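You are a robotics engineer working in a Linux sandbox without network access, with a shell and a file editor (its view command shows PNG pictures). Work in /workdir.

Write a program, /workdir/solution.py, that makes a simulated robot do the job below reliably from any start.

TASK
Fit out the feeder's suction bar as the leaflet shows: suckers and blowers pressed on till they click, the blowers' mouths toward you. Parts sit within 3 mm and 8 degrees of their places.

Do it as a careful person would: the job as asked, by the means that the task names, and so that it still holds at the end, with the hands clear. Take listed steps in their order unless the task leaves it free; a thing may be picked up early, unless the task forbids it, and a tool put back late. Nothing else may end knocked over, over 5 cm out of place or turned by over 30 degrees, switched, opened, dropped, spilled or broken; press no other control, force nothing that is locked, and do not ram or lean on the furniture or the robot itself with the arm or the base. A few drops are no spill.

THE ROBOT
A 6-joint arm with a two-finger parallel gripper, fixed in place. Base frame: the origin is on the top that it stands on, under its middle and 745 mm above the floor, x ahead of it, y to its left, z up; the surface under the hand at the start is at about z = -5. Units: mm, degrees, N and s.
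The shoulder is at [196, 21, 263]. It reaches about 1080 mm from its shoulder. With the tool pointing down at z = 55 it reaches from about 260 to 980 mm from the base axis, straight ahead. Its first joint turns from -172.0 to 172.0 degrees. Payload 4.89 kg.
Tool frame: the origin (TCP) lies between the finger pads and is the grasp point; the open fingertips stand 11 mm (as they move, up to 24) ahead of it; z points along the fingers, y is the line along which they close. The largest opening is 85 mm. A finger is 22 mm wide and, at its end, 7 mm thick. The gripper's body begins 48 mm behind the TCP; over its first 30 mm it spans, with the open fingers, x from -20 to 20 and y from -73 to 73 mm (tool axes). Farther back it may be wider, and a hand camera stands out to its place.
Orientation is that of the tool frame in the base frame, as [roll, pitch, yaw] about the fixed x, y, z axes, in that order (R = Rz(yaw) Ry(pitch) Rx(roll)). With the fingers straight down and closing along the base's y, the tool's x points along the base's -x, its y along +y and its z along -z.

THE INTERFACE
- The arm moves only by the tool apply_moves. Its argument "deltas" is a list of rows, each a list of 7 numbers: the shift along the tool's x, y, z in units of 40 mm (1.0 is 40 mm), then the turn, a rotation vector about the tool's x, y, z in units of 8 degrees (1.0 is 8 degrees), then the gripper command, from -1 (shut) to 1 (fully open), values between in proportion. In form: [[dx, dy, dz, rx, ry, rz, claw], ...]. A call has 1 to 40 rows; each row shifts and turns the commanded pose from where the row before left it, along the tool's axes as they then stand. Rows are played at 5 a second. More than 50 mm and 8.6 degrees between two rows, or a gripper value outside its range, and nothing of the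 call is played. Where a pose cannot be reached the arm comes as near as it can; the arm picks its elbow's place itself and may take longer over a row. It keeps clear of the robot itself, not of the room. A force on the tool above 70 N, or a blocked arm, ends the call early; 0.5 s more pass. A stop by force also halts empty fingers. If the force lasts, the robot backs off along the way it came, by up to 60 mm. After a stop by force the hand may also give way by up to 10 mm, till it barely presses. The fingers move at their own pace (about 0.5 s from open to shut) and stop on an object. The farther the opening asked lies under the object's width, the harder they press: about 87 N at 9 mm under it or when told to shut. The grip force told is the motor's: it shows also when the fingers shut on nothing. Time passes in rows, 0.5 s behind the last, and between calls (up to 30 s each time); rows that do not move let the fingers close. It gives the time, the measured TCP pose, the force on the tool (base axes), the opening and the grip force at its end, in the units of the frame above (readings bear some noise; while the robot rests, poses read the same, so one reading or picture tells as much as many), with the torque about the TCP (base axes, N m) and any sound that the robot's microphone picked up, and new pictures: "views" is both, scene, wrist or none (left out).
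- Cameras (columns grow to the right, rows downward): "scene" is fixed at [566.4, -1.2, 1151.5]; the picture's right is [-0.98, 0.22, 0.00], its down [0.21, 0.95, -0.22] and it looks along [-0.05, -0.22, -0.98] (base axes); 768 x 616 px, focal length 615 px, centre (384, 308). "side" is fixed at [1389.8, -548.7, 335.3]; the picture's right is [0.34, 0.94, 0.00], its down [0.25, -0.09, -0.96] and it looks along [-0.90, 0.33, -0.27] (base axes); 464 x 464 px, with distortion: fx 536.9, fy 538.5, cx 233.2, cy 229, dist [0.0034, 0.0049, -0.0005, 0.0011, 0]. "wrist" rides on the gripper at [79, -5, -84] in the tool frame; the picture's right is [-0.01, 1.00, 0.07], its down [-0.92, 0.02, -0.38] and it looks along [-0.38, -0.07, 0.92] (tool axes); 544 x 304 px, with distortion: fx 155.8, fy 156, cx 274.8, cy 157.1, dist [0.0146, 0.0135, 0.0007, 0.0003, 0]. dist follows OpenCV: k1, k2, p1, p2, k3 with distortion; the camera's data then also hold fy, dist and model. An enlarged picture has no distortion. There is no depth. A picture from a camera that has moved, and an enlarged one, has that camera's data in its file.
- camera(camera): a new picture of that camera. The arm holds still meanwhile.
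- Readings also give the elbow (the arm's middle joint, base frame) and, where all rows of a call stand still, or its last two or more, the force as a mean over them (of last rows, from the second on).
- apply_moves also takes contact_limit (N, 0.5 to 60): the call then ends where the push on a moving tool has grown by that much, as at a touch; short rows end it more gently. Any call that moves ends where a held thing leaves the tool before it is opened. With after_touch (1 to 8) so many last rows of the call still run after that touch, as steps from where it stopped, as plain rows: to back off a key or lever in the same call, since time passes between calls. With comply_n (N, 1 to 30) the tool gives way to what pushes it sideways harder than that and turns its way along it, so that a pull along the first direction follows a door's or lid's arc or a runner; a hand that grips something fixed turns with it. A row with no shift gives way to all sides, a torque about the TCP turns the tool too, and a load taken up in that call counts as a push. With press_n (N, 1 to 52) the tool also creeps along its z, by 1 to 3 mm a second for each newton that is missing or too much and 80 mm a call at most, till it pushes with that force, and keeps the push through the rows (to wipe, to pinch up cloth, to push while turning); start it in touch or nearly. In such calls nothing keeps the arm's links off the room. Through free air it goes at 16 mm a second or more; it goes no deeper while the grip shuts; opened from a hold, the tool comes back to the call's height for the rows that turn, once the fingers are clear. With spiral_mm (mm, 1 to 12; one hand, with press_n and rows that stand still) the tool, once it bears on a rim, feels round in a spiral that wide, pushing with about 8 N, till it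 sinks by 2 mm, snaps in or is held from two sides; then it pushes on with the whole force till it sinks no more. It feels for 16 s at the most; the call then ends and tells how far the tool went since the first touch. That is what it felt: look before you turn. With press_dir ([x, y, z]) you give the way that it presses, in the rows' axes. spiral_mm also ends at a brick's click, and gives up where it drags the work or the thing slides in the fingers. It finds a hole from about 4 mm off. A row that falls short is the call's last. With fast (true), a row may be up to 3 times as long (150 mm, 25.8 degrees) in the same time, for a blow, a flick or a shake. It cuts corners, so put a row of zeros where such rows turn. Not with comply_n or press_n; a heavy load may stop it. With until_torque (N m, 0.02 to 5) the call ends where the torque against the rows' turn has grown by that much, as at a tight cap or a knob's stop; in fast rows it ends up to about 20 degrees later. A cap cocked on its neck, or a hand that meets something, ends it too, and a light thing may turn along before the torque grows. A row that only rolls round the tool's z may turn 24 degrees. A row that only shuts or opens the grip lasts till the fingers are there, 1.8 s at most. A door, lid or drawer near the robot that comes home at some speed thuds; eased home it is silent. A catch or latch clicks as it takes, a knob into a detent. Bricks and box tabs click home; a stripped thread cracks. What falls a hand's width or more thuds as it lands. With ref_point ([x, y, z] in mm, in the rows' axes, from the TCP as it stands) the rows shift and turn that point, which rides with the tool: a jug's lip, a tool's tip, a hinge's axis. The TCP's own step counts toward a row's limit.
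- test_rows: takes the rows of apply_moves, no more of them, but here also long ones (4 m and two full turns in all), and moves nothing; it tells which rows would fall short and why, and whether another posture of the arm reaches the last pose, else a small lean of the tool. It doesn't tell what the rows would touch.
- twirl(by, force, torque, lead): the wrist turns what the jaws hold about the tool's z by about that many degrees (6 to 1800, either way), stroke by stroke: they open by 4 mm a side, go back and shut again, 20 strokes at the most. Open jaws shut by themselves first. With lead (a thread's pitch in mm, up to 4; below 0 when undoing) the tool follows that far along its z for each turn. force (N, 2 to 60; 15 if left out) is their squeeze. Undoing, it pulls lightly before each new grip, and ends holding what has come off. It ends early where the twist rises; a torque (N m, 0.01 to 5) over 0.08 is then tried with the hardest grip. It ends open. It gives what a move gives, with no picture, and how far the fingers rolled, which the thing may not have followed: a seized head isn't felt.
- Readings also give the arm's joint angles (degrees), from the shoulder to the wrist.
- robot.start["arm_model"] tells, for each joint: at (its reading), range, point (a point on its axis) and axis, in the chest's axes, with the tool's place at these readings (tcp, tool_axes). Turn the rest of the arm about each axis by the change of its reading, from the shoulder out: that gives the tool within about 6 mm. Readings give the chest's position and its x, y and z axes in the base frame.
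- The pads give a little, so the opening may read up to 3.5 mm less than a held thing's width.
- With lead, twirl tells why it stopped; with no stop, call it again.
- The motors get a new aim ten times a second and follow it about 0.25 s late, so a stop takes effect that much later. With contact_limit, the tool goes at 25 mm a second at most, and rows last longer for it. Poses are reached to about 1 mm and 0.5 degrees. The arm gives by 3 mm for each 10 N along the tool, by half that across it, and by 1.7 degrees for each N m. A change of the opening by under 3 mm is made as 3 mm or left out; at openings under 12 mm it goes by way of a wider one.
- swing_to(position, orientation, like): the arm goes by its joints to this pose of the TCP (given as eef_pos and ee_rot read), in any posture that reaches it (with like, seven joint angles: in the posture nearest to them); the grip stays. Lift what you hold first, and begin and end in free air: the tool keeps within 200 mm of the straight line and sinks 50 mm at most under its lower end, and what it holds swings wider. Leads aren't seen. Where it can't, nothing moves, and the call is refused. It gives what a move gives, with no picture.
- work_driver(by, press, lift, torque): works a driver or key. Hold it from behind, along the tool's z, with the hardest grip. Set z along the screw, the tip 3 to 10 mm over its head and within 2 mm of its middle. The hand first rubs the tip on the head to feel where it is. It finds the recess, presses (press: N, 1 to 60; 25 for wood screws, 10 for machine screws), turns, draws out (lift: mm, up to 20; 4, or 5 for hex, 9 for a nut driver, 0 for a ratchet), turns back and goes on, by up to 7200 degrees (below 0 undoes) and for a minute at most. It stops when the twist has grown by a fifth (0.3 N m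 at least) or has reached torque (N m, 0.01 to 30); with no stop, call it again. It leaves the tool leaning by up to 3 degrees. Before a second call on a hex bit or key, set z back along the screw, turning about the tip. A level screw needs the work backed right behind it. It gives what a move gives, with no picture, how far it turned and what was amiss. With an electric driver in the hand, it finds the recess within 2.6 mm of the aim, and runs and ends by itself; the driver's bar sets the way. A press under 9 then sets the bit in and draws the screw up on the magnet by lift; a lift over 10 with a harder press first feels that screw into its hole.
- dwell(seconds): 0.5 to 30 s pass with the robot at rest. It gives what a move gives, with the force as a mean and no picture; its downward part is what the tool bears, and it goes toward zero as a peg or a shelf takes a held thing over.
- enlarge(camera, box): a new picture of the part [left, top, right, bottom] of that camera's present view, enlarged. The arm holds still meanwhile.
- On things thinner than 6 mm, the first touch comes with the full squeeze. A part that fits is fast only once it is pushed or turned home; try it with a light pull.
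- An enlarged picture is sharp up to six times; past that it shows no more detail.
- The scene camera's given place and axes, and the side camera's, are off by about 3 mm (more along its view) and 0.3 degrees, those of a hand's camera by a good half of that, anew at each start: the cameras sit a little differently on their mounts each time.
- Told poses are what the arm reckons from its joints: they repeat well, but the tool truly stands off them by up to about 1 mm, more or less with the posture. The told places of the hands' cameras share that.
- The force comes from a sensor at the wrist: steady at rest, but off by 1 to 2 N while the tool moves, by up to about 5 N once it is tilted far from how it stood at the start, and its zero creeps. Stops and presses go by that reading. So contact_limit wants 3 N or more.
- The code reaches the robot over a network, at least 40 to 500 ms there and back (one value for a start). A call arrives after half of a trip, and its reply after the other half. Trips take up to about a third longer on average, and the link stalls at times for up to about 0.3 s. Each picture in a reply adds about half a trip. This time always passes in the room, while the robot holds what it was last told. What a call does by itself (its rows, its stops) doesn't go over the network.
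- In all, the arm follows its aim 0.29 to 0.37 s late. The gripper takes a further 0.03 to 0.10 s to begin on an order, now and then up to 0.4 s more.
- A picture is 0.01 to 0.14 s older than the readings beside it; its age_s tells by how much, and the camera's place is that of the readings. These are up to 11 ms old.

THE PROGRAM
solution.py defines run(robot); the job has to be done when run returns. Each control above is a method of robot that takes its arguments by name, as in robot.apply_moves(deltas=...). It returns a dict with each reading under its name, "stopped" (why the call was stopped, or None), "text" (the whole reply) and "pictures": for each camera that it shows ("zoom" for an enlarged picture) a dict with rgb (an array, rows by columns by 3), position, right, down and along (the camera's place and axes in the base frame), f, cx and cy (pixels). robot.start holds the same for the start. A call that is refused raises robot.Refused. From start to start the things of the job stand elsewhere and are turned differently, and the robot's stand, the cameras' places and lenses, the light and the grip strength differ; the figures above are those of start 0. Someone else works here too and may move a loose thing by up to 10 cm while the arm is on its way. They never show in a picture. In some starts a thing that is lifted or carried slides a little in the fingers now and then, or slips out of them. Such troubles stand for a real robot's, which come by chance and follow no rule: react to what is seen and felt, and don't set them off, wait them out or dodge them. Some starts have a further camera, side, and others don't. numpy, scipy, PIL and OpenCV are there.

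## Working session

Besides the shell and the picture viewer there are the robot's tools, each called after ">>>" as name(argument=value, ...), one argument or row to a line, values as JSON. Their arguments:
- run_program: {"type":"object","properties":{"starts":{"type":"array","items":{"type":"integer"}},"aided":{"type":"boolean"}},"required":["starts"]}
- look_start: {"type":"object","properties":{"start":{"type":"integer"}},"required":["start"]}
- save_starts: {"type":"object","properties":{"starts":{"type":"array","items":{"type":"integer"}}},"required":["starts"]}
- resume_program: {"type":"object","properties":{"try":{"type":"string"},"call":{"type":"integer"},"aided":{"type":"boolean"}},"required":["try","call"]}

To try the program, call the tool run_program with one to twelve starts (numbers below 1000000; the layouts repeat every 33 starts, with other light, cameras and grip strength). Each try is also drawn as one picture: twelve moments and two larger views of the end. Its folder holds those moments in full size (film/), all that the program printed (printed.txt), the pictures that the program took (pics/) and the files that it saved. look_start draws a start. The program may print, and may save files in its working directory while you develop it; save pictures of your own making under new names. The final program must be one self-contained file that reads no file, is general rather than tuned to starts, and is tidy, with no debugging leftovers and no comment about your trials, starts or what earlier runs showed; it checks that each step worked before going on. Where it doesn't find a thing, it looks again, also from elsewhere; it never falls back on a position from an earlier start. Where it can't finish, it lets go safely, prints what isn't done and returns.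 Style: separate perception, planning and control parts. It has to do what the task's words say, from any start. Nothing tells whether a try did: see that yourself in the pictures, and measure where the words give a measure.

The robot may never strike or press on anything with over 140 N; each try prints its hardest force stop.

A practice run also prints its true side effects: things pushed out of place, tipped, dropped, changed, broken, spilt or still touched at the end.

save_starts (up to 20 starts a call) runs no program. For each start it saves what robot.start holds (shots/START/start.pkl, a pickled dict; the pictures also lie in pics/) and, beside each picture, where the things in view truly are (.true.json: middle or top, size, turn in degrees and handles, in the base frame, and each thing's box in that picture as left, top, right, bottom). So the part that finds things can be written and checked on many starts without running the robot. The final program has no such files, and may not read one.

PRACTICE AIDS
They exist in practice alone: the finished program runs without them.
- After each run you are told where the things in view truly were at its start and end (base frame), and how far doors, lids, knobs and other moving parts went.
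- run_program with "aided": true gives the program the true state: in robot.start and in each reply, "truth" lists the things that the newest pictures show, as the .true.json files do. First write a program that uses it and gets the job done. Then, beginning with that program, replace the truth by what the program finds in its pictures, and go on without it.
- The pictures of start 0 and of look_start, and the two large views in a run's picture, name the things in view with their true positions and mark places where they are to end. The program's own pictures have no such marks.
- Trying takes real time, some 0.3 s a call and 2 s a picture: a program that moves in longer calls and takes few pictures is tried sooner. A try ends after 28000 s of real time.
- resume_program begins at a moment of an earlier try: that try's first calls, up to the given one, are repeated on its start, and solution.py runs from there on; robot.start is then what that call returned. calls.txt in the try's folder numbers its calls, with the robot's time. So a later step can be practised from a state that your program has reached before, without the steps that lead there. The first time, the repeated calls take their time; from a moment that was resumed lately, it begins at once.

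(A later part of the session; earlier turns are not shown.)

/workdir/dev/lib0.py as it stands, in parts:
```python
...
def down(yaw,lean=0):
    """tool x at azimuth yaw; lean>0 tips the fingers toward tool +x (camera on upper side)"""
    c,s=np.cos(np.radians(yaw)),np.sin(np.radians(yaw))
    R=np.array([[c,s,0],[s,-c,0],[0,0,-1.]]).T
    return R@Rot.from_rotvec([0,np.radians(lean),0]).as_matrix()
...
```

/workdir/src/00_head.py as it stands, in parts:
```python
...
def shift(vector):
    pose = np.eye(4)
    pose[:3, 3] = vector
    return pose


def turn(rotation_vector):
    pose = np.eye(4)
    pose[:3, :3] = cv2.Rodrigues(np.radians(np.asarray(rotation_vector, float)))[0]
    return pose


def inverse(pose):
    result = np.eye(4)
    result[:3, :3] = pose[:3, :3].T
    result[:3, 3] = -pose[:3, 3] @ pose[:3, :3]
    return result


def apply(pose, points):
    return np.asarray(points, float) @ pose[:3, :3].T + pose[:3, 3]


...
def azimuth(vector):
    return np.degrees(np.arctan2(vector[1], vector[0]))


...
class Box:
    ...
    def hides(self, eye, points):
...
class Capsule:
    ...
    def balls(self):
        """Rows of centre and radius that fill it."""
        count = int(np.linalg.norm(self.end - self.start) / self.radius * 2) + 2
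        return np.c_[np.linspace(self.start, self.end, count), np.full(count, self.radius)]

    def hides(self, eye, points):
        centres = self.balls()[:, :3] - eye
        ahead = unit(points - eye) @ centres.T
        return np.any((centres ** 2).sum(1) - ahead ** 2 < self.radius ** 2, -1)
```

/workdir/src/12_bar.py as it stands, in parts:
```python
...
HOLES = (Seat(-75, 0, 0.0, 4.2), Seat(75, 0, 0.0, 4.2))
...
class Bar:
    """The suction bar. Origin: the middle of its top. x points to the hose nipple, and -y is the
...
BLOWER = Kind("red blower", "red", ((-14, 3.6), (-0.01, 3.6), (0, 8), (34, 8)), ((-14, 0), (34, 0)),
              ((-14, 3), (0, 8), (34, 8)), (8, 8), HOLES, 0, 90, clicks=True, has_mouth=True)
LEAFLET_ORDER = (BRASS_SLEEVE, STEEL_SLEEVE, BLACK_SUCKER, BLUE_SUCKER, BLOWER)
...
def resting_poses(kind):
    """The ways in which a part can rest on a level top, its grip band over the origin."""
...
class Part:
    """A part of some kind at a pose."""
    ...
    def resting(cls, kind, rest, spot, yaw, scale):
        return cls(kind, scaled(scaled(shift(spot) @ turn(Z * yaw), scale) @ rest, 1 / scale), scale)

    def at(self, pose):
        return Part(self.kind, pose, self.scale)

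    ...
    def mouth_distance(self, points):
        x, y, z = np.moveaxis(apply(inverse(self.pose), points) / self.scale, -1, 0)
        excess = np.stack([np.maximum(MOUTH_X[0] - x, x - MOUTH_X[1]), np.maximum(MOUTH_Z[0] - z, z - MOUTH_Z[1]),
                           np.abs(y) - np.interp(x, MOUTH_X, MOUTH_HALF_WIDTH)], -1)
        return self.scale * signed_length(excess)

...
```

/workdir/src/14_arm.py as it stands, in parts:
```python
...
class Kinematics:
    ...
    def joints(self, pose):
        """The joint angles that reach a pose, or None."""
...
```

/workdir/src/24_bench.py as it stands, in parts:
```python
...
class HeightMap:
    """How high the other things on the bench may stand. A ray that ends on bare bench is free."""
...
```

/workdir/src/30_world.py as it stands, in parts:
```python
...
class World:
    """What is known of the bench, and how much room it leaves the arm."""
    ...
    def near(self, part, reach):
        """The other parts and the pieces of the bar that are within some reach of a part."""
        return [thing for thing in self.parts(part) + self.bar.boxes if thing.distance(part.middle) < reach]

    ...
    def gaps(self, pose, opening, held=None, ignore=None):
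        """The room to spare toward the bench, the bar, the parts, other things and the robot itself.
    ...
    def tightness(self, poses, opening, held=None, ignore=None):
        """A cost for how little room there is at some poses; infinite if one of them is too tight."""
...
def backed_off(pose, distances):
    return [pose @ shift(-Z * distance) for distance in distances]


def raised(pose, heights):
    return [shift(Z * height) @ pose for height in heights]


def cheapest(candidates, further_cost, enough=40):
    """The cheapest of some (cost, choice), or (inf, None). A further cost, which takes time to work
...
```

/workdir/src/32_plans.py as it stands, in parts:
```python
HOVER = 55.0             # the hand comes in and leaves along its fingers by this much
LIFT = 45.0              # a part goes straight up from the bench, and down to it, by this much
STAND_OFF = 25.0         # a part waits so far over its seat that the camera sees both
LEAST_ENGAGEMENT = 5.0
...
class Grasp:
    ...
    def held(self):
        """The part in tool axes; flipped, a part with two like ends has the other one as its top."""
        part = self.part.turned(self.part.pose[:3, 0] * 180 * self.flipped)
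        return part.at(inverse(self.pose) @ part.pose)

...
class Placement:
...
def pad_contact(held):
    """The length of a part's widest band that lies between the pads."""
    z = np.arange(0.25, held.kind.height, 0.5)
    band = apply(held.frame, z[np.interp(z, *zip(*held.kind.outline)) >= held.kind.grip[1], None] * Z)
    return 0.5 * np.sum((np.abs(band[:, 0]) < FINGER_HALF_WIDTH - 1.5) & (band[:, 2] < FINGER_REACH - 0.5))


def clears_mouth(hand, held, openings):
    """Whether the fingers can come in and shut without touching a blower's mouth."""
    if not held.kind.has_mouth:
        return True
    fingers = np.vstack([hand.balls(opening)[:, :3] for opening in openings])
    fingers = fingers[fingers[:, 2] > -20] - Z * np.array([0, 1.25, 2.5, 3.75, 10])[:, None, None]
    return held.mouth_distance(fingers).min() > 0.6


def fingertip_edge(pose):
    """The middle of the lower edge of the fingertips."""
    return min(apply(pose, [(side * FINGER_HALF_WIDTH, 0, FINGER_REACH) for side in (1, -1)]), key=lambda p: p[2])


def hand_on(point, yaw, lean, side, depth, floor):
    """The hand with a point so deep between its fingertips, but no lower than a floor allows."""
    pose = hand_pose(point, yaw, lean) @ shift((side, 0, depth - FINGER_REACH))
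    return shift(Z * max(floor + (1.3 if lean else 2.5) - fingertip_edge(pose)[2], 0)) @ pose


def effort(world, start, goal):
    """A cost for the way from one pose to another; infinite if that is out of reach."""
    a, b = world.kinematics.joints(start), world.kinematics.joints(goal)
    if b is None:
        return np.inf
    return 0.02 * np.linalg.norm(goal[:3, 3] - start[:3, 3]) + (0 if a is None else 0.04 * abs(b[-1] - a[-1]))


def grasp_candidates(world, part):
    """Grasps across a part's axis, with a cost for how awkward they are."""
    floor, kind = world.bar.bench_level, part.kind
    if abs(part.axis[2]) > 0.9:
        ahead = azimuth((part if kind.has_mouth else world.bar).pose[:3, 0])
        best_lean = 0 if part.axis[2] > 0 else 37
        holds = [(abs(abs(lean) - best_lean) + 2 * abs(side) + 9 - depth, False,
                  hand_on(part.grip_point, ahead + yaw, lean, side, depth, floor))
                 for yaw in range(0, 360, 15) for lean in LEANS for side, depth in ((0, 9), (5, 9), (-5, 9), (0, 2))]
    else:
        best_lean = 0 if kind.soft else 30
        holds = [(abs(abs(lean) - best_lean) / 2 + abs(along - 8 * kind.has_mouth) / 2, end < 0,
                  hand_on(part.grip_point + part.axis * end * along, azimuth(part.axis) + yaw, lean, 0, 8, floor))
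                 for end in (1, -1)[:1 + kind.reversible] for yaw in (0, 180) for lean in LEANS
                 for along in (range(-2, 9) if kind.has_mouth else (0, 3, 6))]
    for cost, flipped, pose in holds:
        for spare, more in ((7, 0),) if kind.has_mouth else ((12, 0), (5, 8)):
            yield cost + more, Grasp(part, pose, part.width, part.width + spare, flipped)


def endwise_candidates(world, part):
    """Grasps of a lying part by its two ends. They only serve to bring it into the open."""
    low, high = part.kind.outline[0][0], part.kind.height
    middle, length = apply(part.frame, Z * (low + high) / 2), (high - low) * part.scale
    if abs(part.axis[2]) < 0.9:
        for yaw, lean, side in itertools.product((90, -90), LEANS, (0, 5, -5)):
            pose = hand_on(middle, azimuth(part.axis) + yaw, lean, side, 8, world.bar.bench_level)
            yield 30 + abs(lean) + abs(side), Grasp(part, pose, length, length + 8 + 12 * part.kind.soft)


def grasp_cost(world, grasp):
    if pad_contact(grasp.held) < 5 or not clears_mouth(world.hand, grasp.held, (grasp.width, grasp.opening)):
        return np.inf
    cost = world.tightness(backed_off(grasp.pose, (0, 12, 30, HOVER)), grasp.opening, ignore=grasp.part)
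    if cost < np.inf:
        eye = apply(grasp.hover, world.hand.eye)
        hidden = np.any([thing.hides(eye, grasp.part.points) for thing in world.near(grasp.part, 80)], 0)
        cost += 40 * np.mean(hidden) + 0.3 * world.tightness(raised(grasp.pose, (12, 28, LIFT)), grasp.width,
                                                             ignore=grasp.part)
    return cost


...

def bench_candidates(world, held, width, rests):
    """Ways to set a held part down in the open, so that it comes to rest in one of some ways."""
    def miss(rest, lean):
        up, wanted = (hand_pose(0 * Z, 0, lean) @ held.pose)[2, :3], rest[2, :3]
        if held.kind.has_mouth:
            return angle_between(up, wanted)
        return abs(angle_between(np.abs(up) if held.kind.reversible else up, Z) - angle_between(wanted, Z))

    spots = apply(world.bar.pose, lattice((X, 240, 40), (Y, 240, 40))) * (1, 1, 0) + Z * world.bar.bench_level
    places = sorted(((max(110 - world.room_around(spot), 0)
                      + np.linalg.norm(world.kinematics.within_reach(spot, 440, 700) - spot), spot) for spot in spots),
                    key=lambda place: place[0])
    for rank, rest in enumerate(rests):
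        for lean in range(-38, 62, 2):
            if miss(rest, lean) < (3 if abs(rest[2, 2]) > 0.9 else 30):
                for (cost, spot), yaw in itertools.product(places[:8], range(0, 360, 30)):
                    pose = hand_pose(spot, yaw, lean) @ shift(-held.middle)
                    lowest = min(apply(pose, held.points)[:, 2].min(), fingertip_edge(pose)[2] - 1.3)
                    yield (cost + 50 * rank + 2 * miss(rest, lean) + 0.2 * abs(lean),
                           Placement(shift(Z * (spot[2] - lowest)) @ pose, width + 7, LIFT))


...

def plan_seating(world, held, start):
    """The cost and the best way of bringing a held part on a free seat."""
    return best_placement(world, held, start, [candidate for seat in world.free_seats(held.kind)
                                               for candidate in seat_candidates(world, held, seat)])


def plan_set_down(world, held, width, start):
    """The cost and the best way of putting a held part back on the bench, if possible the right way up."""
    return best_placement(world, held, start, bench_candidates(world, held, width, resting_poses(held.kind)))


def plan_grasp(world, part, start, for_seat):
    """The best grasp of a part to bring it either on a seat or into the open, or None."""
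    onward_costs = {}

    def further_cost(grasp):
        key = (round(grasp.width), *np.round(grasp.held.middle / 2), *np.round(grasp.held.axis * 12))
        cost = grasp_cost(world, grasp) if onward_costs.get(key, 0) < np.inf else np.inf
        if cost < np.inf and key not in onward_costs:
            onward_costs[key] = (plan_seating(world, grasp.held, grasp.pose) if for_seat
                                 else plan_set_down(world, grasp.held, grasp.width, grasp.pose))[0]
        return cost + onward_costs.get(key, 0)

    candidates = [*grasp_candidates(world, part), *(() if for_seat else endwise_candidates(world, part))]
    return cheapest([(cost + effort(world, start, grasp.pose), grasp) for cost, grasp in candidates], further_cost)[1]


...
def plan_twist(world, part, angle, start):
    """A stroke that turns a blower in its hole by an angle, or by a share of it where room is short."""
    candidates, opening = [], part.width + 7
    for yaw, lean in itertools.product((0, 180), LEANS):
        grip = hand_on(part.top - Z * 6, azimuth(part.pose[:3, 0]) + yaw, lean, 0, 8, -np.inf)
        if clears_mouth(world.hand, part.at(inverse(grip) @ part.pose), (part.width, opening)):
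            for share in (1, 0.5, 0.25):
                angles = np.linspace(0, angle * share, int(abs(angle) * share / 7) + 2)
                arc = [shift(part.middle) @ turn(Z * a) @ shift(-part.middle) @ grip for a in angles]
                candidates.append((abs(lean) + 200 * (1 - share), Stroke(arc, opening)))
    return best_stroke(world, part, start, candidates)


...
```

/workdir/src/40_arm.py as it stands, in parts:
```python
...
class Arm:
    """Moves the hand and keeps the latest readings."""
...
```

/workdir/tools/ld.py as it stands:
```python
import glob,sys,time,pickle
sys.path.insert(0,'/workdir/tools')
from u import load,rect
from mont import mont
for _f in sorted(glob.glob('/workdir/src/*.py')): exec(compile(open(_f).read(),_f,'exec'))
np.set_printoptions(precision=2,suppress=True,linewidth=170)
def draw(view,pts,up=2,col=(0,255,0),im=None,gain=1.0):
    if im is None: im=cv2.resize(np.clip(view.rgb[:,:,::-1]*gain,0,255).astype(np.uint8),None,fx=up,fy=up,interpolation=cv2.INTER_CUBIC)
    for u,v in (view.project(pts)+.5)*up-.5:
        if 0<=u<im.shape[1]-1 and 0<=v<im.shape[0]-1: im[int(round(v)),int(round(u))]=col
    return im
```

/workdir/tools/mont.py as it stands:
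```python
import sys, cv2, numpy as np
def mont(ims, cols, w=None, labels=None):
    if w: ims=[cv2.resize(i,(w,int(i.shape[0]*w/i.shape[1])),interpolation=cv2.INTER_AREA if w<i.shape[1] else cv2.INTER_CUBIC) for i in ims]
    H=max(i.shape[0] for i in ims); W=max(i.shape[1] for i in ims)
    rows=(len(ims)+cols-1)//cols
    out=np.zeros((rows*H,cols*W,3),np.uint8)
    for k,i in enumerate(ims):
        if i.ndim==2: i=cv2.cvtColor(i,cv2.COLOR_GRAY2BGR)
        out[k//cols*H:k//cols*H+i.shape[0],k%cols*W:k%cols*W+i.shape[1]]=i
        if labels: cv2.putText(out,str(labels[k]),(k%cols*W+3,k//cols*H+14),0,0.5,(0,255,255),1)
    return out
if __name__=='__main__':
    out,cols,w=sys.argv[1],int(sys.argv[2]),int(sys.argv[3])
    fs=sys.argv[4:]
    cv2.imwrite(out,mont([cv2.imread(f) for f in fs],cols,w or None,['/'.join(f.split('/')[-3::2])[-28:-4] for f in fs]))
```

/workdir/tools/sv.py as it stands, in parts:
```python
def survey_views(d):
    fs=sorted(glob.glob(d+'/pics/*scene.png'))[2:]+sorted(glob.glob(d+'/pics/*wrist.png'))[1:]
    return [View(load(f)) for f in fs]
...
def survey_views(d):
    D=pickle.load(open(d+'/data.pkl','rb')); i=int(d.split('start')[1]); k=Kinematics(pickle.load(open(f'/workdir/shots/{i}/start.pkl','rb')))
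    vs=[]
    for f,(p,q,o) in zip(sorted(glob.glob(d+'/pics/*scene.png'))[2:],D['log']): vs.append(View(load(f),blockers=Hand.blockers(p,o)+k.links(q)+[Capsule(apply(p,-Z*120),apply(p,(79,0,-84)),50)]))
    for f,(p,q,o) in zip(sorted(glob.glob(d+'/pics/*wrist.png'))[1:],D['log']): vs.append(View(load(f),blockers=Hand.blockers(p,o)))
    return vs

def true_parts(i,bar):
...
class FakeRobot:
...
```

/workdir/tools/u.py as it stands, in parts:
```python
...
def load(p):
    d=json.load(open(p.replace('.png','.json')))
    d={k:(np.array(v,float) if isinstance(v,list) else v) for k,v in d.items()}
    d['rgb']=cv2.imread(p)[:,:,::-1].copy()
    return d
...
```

```bash
cd /workdir && python3 - <<'EOF'
p='src/32_plans.py'
s=open(p).read()
def rep(a,b,new):
    global s
    i=s.index(a); j=s.index(b,i); s=s[:i]+new+s[j:]
rep('def clears_mouth','def fingertip_edge','''def mouth_gap(hand, held, openings):
    """How near the fingers come to a blower's mouth as they come in and shut."""
    if not held.kind.has_mouth:
        return np.inf
    fingers = np.vstack([hand.balls(opening)[:, :3] for opening in openings])
    return held.mouth_distance(fingers[fingers[:, 2] > -20] - Z * np.array([0, 1.7, 3.4, 10])[:, None, None]).min()


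''')
rep('def effort','def endwise_candidates','''def effort(world, start, goal):
    """A cost for the way from a pose, if one is given, to a goal; infinite if that is out of reach."""
    if world.kinematics.joints(goal) is None:
        return np.inf
    if start is None or world.kinematics.joints(start) is None:
        return 0.0
    roll = (world.kinematics.joints(goal) - world.kinematics.joints(start))[-1]
    return 0.02 * np.linalg.norm(goal[:3, 3] - start[:3, 3]) + 0.04 * abs(roll)


def grasp_candidates(world, part):
    """Grasps across a part's axis, with a cost for how awkward they are."""
    floor, kind = world.bar.bench_level, part.kind
    if abs(part.axis[2]) > 0.9:
        ahead = azimuth((part if kind.has_mouth else world.bar).pose[:3, 0])
        best_lean = 0 if part.axis[2] > 0 else -37
        holds = [(abs(lean - best_lean) + 2 * abs(side) + 9 - depth, False,
                  hand_on(part.grip_point, ahead + yaw, lean, side, depth, floor))
                 for yaw in range(0, 360, 15) for lean in LEANS for side, depth in ((0, 9), (5, 9), (-5, 9), (0, 2))]
    else:
        # The hand leans toward the part's top, so that it need not lie flat when it stands the part up.
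        holds = [(abs(lean + 25) / 3 + 2 * abs(along - 12 * kind.has_mouth), end < 0,
                  hand_on(part.grip_point + part.axis * end * along, azimuth(part.axis) + yaw, lean, 0, 8, floor))
                 for end in (1, -1)[:1 + kind.reversible] for yaw in (0, 180) for lean in (*LEANS, -15, -25)
                 for along in (range(-2, 13) if kind.has_mouth else (0, 3, 6))]
    for cost, flipped, pose in holds:
        for spare, more in ((7, 0),) if kind.has_mouth else ((12, 0), (5, 8)):
            yield cost + more, Grasp(part, pose, part.width, part.width + spare, flipped)


''')
rep('def grasp_cost','def bench_candidates','''def plan_lift(world, grasp):
    """The cost and the poses of taking a grasped part away, straight up or else back along the fingers."""
    up = raised(grasp.pose, (8, 25, LIFT))
    back = up[:1] + backed_off(up[0], (18, 36, HOVER))
    return cheapest([(0, up), (5, back)],
                    lambda poses: 0.3 * world.tightness(poses, grasp.width, grasp.held, grasp.part))


def grasp_cost(world, grasp):
    if pad_contact(grasp.held) < 5 or mouth_gap(world.hand, grasp.held, (grasp.width, grasp.opening)) < 1.2:
        return np.inf
    cost = world.tightness(backed_off(grasp.pose, (0, 12, 30, HOVER)), grasp.opening, ignore=grasp.part)
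    if cost < np.inf:
        eye = apply(grasp.hover, world.hand.eye)
        hidden = np.any([thing.hides(eye, grasp.part.points) for thing in world.near(grasp.part, 80)], 0)
        cost += 40 * np.mean(hidden) + plan_lift(world, grasp)[0]
    return cost


def seat_candidates(world, held, seat):
    """Ways to bring a held part down on a seat. What stays short of home slides or is pressed down."""
    kind, bar = held.kind, world.bar
    home, travel = bar.home(kind, seat), kind.travel * bar.scale
    hand = home @ inverse(held.pose)
    least, most = max(bar.centre[2] + 1.2 - fingertip_edge(hand)[2], 0), travel - LEAST_ENGAGEMENT
    if least > most or apply(hand, world.hand.eye)[2] < bar.centre[2] + seat.height + 20:
        return
    square = azimuth(bar.pose[:3, 0]) - azimuth(hand[:3, 1])
    for spin, short in itertools.product(range(0, 360, 15), {least, min(least + 8, most), most}):
        pose = shift(Z * short) @ home @ turn(Z * (square + spin)) @ inverse(held.pose)
        for spare, more in ((7, 0),) if kind.has_mouth else ((9, 0), (3.5, 6)):
            yield 4 * short + more, Placement(pose, held.width + spare, travel - short + STAND_OFF, seat, short)


''')
s=s.replace('''(plan_seating(world, grasp.held, grasp.pose) if for_seat
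                                 else plan_set_down(world, grasp.held, grasp.width, grasp.pose))[0]''','''(plan_seating(world, grasp.held) if for_seat
                                 else plan_set_down(world, grasp.held, grasp.width))[0]''')
s=s.replace('def plan_seating(world, held, start):','def plan_seating(world, held, start=None):').replace('def plan_set_down(world, held, width, start):','def plan_set_down(world, held, width, start=None):')
s=s.replace("if clears_mouth(world.hand, part.at(inverse(grip) @ part.pose), (part.width, opening)):","if mouth_gap(world.hand, part.at(inverse(grip) @ part.pose), (part.width, opening)) > 0.4:")
s=s.replace("for cost, grasp in candidates], further_cost)[1]","for cost, grasp in candidates],\n                    further_cost, 8 if part.kind.has_mouth else 40)[1]")
s=s.replace("*np.round(grasp.held.middle / 2), *np.round(grasp.held.axis * 12))","*np.round(grasp.held.middle), *np.round(grasp.held.axis * 20))")
open(p,'w').write(s)
EOF
export OMP_NUM_THREADS=1 OPENBLAS_NUM_THREADS=1; (python3 /tmp/t6.py 0 2 5 6 10 > /tmp/o1 2>&1 &  python3 /tmp/t6.py 1 7 12 16 > /tmp/o2 2>&1; wait); cat /tmp/o1 /tmp/o2 | grep -E "==|NO|red|None|twist|Error|line"
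```

```text
== start 0 10
red   [ 551. -190.] 3.6s yaw -122 lean -25 sp 7 c 0 route 12 z139 0.1s | seat -75 yaw  105 lean  65 short 8.8 c 65 0.4s route 38 z150 0.2s
      twist 68 ('yaw   22 lean   0', 'yaw   90 lean   0', 'route 19 z200 0.2s') 0.3s
red   [480. -98.] 3.3s yaw -100 lean   0 sp 7 c 0 route 17 z143 0.0s | seat 75 yaw -105 lean  90 short 8.3 c 82 0.2s route 37 z400 0.7s
      twist -82 ('yaw   -8 lean   0', 'yaw  -90 lean   0', 'NO ROUTE') 0.4s
== start 2 10
red [ 280.66 -347.69    3.67] NO DIRECT 8.7s 3.8s ('yaw    2 lean   0', np.float64(15.41919182441703))
red   [ 299. -285.] 6.9s yaw -156 lean -30 sp 7 c 1 route 16 z136 0.0s | seat -75 yaw  105 lean  60 short 8.0 c 79 0.4s route 43 z150 0.4s
      twist 68 ('yaw   22 lean   0', 'yaw   90 lean   0', 'route 19 z200 0.2s') 0.2s
== start 5 10
red   [ 688. -219.] 14.1s yaw   73 lean -25 sp 7 c 59 route 11 z137 0.0s | seat 75 yaw   75 lean  65 short 8.9 c 95 0.5s route 20 z150 0.1s
      twist 98 ('yaw  172 lean   0', 'yaw  -90 lean   0', 'route 19 z150 0.1s') 0.2s
red   [ 593. -439.] 5.1s yaw -117 lean -30 sp 7 c 0 route 13 z141 0.1s | seat -75 yaw  105 lean  60 short 7.8 c 67 0.2s route 26 z150 0.2s
      twist 68 ('yaw -158 lean   0', 'yaw  -90 lean   0', 'route 16 z144 0.1s') 0.2s
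== start 6 10
red [ 411.2  -208.68    4.54] NO DIRECT 5.7s 0.6s ('yaw  -73 lean   0', np.float64(15.643472959016487))
red [ 478.74 -191.79    4.54] NO DIRECT 8.1s 3.0s ('yaw  -62 lean   0', np.float64(15.643472959016487))
== start 10 10
red   [ 426. -733.] 3.9s yaw   51 lean -15 sp 7 c 0 route 18 z142 0.0s | seat 75 yaw  105 lean  75 short 4.0 c 64 0.3s route 25 z200 0.3s
      twist 68 ('yaw -158 lean   0', 'yaw  -90 lean   0', 'route 19 z150 0.1s') 0.2s
red [ 499.85 -488.02    1.65] NO DIRECT 1.9s 4.5s ('yaw  -96 lean -10', np.float64(15.768286706815049))
== start 1 10
red [ 486.49 -241.14    1.01] NO DIRECT 9.6s 3.3s ('yaw   84 lean -10', np.float64(15.824128491209278))
red [331.45 -78.24   1.01] NO DIRECT 0.3s 3.4s ('yaw -180 lean  10', np.float64(47.47238547362783))
== start 7 10
red [ 349.06 -433.96    4.44] NO DIRECT 0.6s 4.4s ('yaw   98 lean  10', np.float64(45.03537138404397))
red [ 488.26 -356.34    4.44] NO DIRECT 7.4s 3.3s ('yaw  141 lean   0', np.float64(15.01179046134799))
== start 12 10
red   [853.  35.] 8.7s yaw   -3 lean -20 sp 7 c 13 route 10 z136 0.0s | seat -75 yaw   75 lean  70 short 6.8 c 95 0.4s route 24 z150 0.1s
      twist 98 ('yaw  172 lean   0', 'yaw  -90 lean   0', 'route 19 z150 0.1s') 0.2s
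red [600.19  15.26  -1.2 ] NO DIRECT 1.3s 4.0s ('yaw  -99 lean -10', np.float64(14.946553912779747))
== start 16 10
red   [ 89. 533.] 6.6s yaw -105 lean -10 sp 7 c 22 route 8 z136 0.0s | seat 75 yaw   90 lean  80 short 3.8 c 44 0.4s route 30 z150 0.1s
      twist 83 ('yaw -173 lean   0', 'yaw  -90 lean   0', 'route 26 z150 0.2s') 0.3s
red [166.28 283.25   1.75] NO DIRECT 0.2s 1.0s ('yaw  128 lean  10', np.float64(15.174712484266431))
```

```bash
cd /workdir && cat > /tmp/t7.py <<'EOF'
exec(open('tools/ld.py').read()); exec(open('tools/sv.py').read())
def log(*a): pass
bars2=pickle.load(open('/tmp/bars2.pkl','rb'))
i=int(sys.argv[1])
arm=Arm(FakeRobot(i)); w=World(arm.kinematics,arm.hand); w.bar=bar=Bar(*bars2[i]); w.loose=true_parts(i,bar)
w.height_map=HeightMap(survey_views(f'runs/006_start{i}'),bar,w.loose,arm.kinematics.root)
w.loose=[p for p in w.loose if p.kind.has_mouth]
for k in LEAFLET_ORDER[:4]:
    for s in k.seats: w.seated[k,s]=Part(k,bar.home(k,s),bar.scale)
for part in w.loose:
  print(part.middle,'in bar',apply(inverse(bar.pose),part.middle),'axis az',azimuth(part.axis@bar.pose[:3,:3]),'scale',bar.scale)
  for lean in (-37,-30,-20,-10,0):
    for along in range(12,-3,-1):
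        pose=hand_on(part.grip_point+part.axis*along,azimuth(part.axis),lean,0,8,bar.bench_level)
        g=Grasp(part,pose,part.width,part.width+7); m=mouth_gap(w.hand,g.held,(g.width,g.opening))
        if m>1.2:
            hand=bar.home(part.kind,HOLES[0])@inverse(g.held.pose); least=bar.centre[2]+1.2-fingertip_edge(hand)[2]
            print(lean,along,'mouth %.1f pad %.1f least %.1f'%(m,pad_contact(g.held),least),w.gaps(pose,g.opening,ignore=part),w.gaps(g.hover,g.opening,ignore=part),'%.0f %.0f'%(grasp_cost(w,g),plan_seating(w,g.held)[0])); break
EOF
python3 /tmp/t7.py 6;python3 /tmp/t7.py 1
```

```text
[ 411.2  -208.68    4.54] in bar [343.32 160.56 -37.16] axis az -72.9660070375442 scale 0.9777170599385304
-30 -1 mouth 1.3 pad 12.5 least 7.9 [-100. -100. -100. -100. -100.] [-100. -100. -100. -100. -100.] inf 52
-20 1 mouth 1.4 pad 17.5 least 5.5 [ 0.5  14.   14.   16.25 20.  ] [-100. -100. -100. -100. -100.] inf inf
-10 2 mouth 1.9 pad 19.5 least 3.6 [ 0.5  14.   14.   24.74 20.  ] [14.   14.   14.   25.98 20.  ] 3 inf
0 4 mouth 1.6 pad 19.5 least 0.4 [ 1.7  14.   14.   32.69 20.  ] [14. 14. 14. 35. 20.] 0 inf
[ 478.74 -191.79    4.54] in bar [281.25 192.09 -37.16] axis az 118.03399296245578 scale 0.9777170599385304
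-30 -1 mouth 1.3 pad 12.5 least 7.9 [ 0.5 14.  14.  -3.7 20. ] [ 14.    14.    14.   -26.44  20.  ] inf 52
-20 1 mouth 1.4 pad 17.5 least 5.5 [ 0.5  14.   14.   33.61 20.  ] [14.   14.   14.   24.78 20.  ] 2 inf
-10 2 mouth 1.9 pad 19.5 least 3.6 [ 0.5 14.  14.  35.  20. ] [14.   14.   14.   33.75 20.  ] 0 inf
0 4 mouth 1.6 pad 19.5 least 0.4 [ 1.7  14.   14.   34.26 20.  ] [14. 14. 14. 35. 20.] 0 inf
[ 486.49 -241.14    1.01] in bar [ 328.27 -135.86  -37.59] axis az -95.95980663669009 scale 0.9890080307005799
-30 -1 mouth 1.4 pad 12.5 least 7.8 [  0.5   14.    14.   -33.13  20.  ] [ 14.    14.    14.   -51.68  20.  ] inf inf
-20 1 mouth 1.5 pad 17.5 least 5.4 [  0.5  14.   14.  -11.5  20. ] [ 14.    14.    14.   -21.06  20.  ] inf inf
-10 2 mouth 2.1 pad 19.0 least 3.5 [ 0.5 14.  14.  17.4 20. ] [14.   14.   14.   10.25 20.  ] 35 inf
0 4 mouth 1.8 pad 19.0 least 0.3 [ 1.7 14.  14.  35.  20. ] [14. 14. 14. 35. 20.] 0 inf
[331.45 -78.24   1.01] in bar [ 104.38 -114.78  -37.59] axis az -89.95980663669008 scale 0.9890080307005799
-30 -1 mouth 1.4 pad 12.5 least 7.8 [-100. -100. -100. -100. -100.] [-100. -100. -100. -100. -100.] inf inf
-20 1 mouth 1.5 pad 17.5 least 5.4 [-100. -100. -100. -100. -100.] [-100. -100. -100. -100. -100.] inf inf
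-10 2 mouth 2.1 pad 19.0 least 3.5 [-100. -100. -100. -100. -100.] [-100. -100. -100. -100. -100.] inf inf
0 4 mouth 1.8 pad 19.0 least 0.3 [-100. -100. -100. -100. -100.] [-100. -100. -100. -100. -100.] inf inf
```

```bash
cd /workdir && cat > /tmp/t8.py <<'EOF'
exec(open('tools/ld.py').read()); exec(open('tools/sv.py').read())
def log(*a): pass
bars2=pickle.load(open('/tmp/bars2.pkl','rb'))
for i in map(int,sys.argv[1:]):
  arm=Arm(FakeRobot(i)); w=World(arm.kinematics,arm.hand); w.bar=bar=Bar(*bars2[i]); w.loose=true_parts(i,bar)
  w.height_map=HeightMap(survey_views(f'runs/006_start{i}'),bar,w.loose,arm.kinematics.root)
  w.loose=[]
  for k in LEAFLET_ORDER[:4]:
    for s in k.seats: w.seated[k,s]=Part(k,bar.home(k,s),bar.scale)
  part=Part.resting(BLOWER,resting_poses(BLOWER)[0],np.array([500,0,bar.bench_level]),0,bar.scale)
  print('==',i,'root in bar',apply(inverse(bar.pose),w.kinematics.root)[:2].round())
  for lean,along in ((-37,-3),(-30,-1),(-20,1),(-10,2),(0,4)):
    g=Grasp(part,hand_on(part.grip_point+part.axis*along,0,lean,0,8,bar.bench_level),part.width,part.width+7)
    out=''
    for seat in HOLES:
        home=bar.home(BLOWER,seat); hand=home@inverse(g.held.pose); least=max(bar.centre[2]+1.2-fingertip_edge(hand)[2],0)
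        sq=azimuth(bar.pose[:3,0])-azimuth(hand[:3,1])
        for spin in range(-90,270,10):
            pose=shift(Z*least)@home@turn(Z*(sq+spin))@inverse(g.held.pose)
            gs=np.min([w.gaps(p,g.opening) for p in backed_off(pose,(0,15,55))],0)
            out+='.' if gs.max()<-50 else 'O' if gs.min()>=0 else 'nbptr'[gs.argmin()]
        out+='   '
    print('%3d least %.1f '%(lean,least),out)
EOF
export OMP_NUM_THREADS=1 OPENBLAS_NUM_THREADS=1; (python3 /tmp/t8.py 0 1 2 4 5 > /tmp/o1 2>&1 &  python3 /tmp/t8.py 6 7 10 12 16 > /tmp/o2 2>&1; wait); cat /tmp/o1 /tmp/o2
```

```text
== 0 root in bar [ 473. -261.]
-37 least 9.9  pptttttppOOppp..pppppppptttttttttttp   ppptrrppOOppp......pppppppptttttttpp   
-30 least 7.8  ppttttrprOOOpp..rrpppppptttttttt....   ppttrrrOrOOp.......pppppppOtttttttpp   
-20 least 5.4  ..ttttr..rrnn...rrrp..bptttttt......   ppttrrr..rrn........pppppptttttttttp   
-10 least 3.5  ...ttt....nn...........pttttt.......   ppttrr....n..........ppttptttttttttp   
  0 least 0.3  ....tt.................btttt........   pbttr................ttttntttttttttb   
== 1 root in bar [-152. -234.]
-37 least 9.9  ...............pppppppppttttttttprr.   ............tppppppppppttttttttttp..   
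-30 least 7.8  ...............pppppppppttttttttrrr.   ...........tttpppppppppttttttttttrp.   
-20 least 5.4  ..............bppppppptptttttttttrrr   ...........tttppppppppptttttttttt...   
-10 least 3.5  .............ttppppppptptttttttttrr.   ..........tttttpppbppppttttttttt....   
  0 least 0.3  ............tttbbbpbbbttttttttttttr.   .........ttttttppbbbttpttttttttt....   
== 2 root in bar [ 475. -292.]
-37 least 10.1  pppprrpppOOOp..ppppptpptttttttttttpp   ppprrrpOOOprr.....rrrrrrrtttttttttpp   
-30 least 8.0  pptprrrpttOOp...rpppttptttttttt.....   ppprrrrrOOrr......rrrrrrrttttttttttp   
-20 least 5.6  ..ttrrr..ttnn...rrp...ptttttt.......   ppprrr...rr.........rrrrtttttttttttp   
-10 least 3.7  ...ttr....nn...........ttttt........   ppprr................tpptttttttttttp   
  0 least 0.5  ....t..................tttt.........   pbbbr................tpbtttttttttttb   
== 4 root in bar [ 394. -240.]
-37 least 9.9  pppprrrppOOpp..r..ppppptttttttttpppp   ppprrrppOO..........rpptttttttttttpp   
-30 least 7.8  pppprrrprOOOp...rrrpppptttttttttpppp   ppprrrrOrOr.........rrptttttttttttpp   
-20 least 5.4  pppprrr..rtnn....r...pttttttttttpppp   ppprrr...r.........rrtttttttttttttpp   
-10 least 3.5  pppprr.....n..........ttttttttttpppp   ppprr..............rrtttttttttttttpp   
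  0 least 0.3  .bpprr................ttttttttt.....   pbbtr..............rttttttttttttttbb   
== 5 root in bar [-449.  246.]
-37 least 9.9  ..pppppppOOppppppppppprttttttt......   ppppppppOOppppttttpppprrpttttttt..rp   
-30 least 7.8  ..rpppppOOOOppppppppprrttttttt......   rppppppOOOOpptttttttpprrrttttttt..rr   
-20 least 5.3  .rrppppptttpppbpppppprrrt..tt.......   r...bpppttttp.....ttttrrr...ttt....r   
-10 least 3.5  ..ppppppttttttpttpppprrr............   .....ppttttt........tttr.....t......   
  0 least 0.3  ...ppbbtttttttbtttpbtbr.............   .....bbtttt..........ttt............   
== 6 root in bar [ 472. -227.]
-37 least 10.0  ppppprttttOppp..ppppppptttttttttttpp   pppprrrpOOpp........ptppppttttttttpp   
-30 least 7.9  pppprrttttOOpp..ppppppptttttttttttpp   pppprrrrrOOpr.......tttpppttttttttpp   
-20 least 5.5  .ppprrt...rnn....ppp..ptttttttt.....   pppprrr...rr........tttptttttttttttp   
-10 least 3.6  ...rrr.....n......n....ttttttt......   pppprr...............ttptttttttttttp   
  0 least 0.4  ....rr.................tttttt.......   pbbbbt...............ttttttttttttttb   
== 7 root in bar [-495.  -76.]
-37 least 10.3  ......rttttttppppppppppttttttppppr..   .rpppptttttttppppppppppptttttttpppp.   
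-30 least 8.2  ......rtttttttppppppppptttttrppppr..   .rrrptttttttttpppppppppttttttttpppp.   
-20 least 5.8  ......rtttttttppppppppptttttr...r...   ..rr...tttttttppp....ppttttt...ppb..   
-10 least 3.9  ......rttttttttppppppppttttt........   ........ttttttt........tttt.....n...   
  0 least 0.7  .......ttttttttbbbpbtbbttttt........   ........tttttt..........ttt.........   
== 10 root in bar [-501. -186.]
-37 least 9.9  .......rttttppppppppppptttttttttpppr   ..ppppptttpppppppppppppppptttttttppp   
-30 least 7.8  .......rttttppppppppppptttttttttpprr   ..rrrpttttOppptppt....pppptttttttppp   
-20 least 5.4  .......rttttppbpppppppbttttttt...pr.   ...rrr..ttOppttt........ppttt...ppbn   
-10 least 3.5  ........ttttppppppppppptttttt.......   ....n....tOpptt..........rtt.....n..   
  0 least 0.3  .........tttnbbbbbpbbbbtttttt.......   ..........nnnb............tt........   
== 12 root in bar [-478.  193.]
-37 least 10.3  ..pppppppOOOppppppppptttttttttt.....   pppppppOOOpppppppppppppttttttttt..tt   
-30 least 8.3  ..ppppppOOOOppppppppptttttttttt.....   pppppppOOtttpppppppppprttttttttt..tt   
-20 least 5.8  ..pppppptttttpppppppptttt...tt......   pr..pppOtttttt.....tpppttt..tttt....   
-10 least 3.9  ...pppppttttttppbpppbttt............   .....ppttttt.........tttt....tt.....   
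  0 least 0.7  ....pbntttttttttbbpbbttt............   ......ttttt...........tt............   
== 16 root in bar [-465.  161.]
-37 least 10.2  ...ppppppOOOpppppppppprttttttt......   pppppppOOOppppppppppppprttttttttp.pp   
-30 least 8.1  ...pppppOOOOpppppppppprtttttttr.....   pppppppOOOOppppppppppprrtttttttt..rr   
-20 least 5.7  ...pppppOOtOpppppppppprttt..tt......   pp...ppOtOOppppp..pttprrrt..tttt....   
-10 least 3.8  ...pppppOttOpppppppppprtt...........   ......pttOOpp.......tttrr....tt.....   
  0 least 0.6  ...ppbnnnttnnbbbbbpbbbbtt...........   ......ntnnnn.........tttr...........   
```

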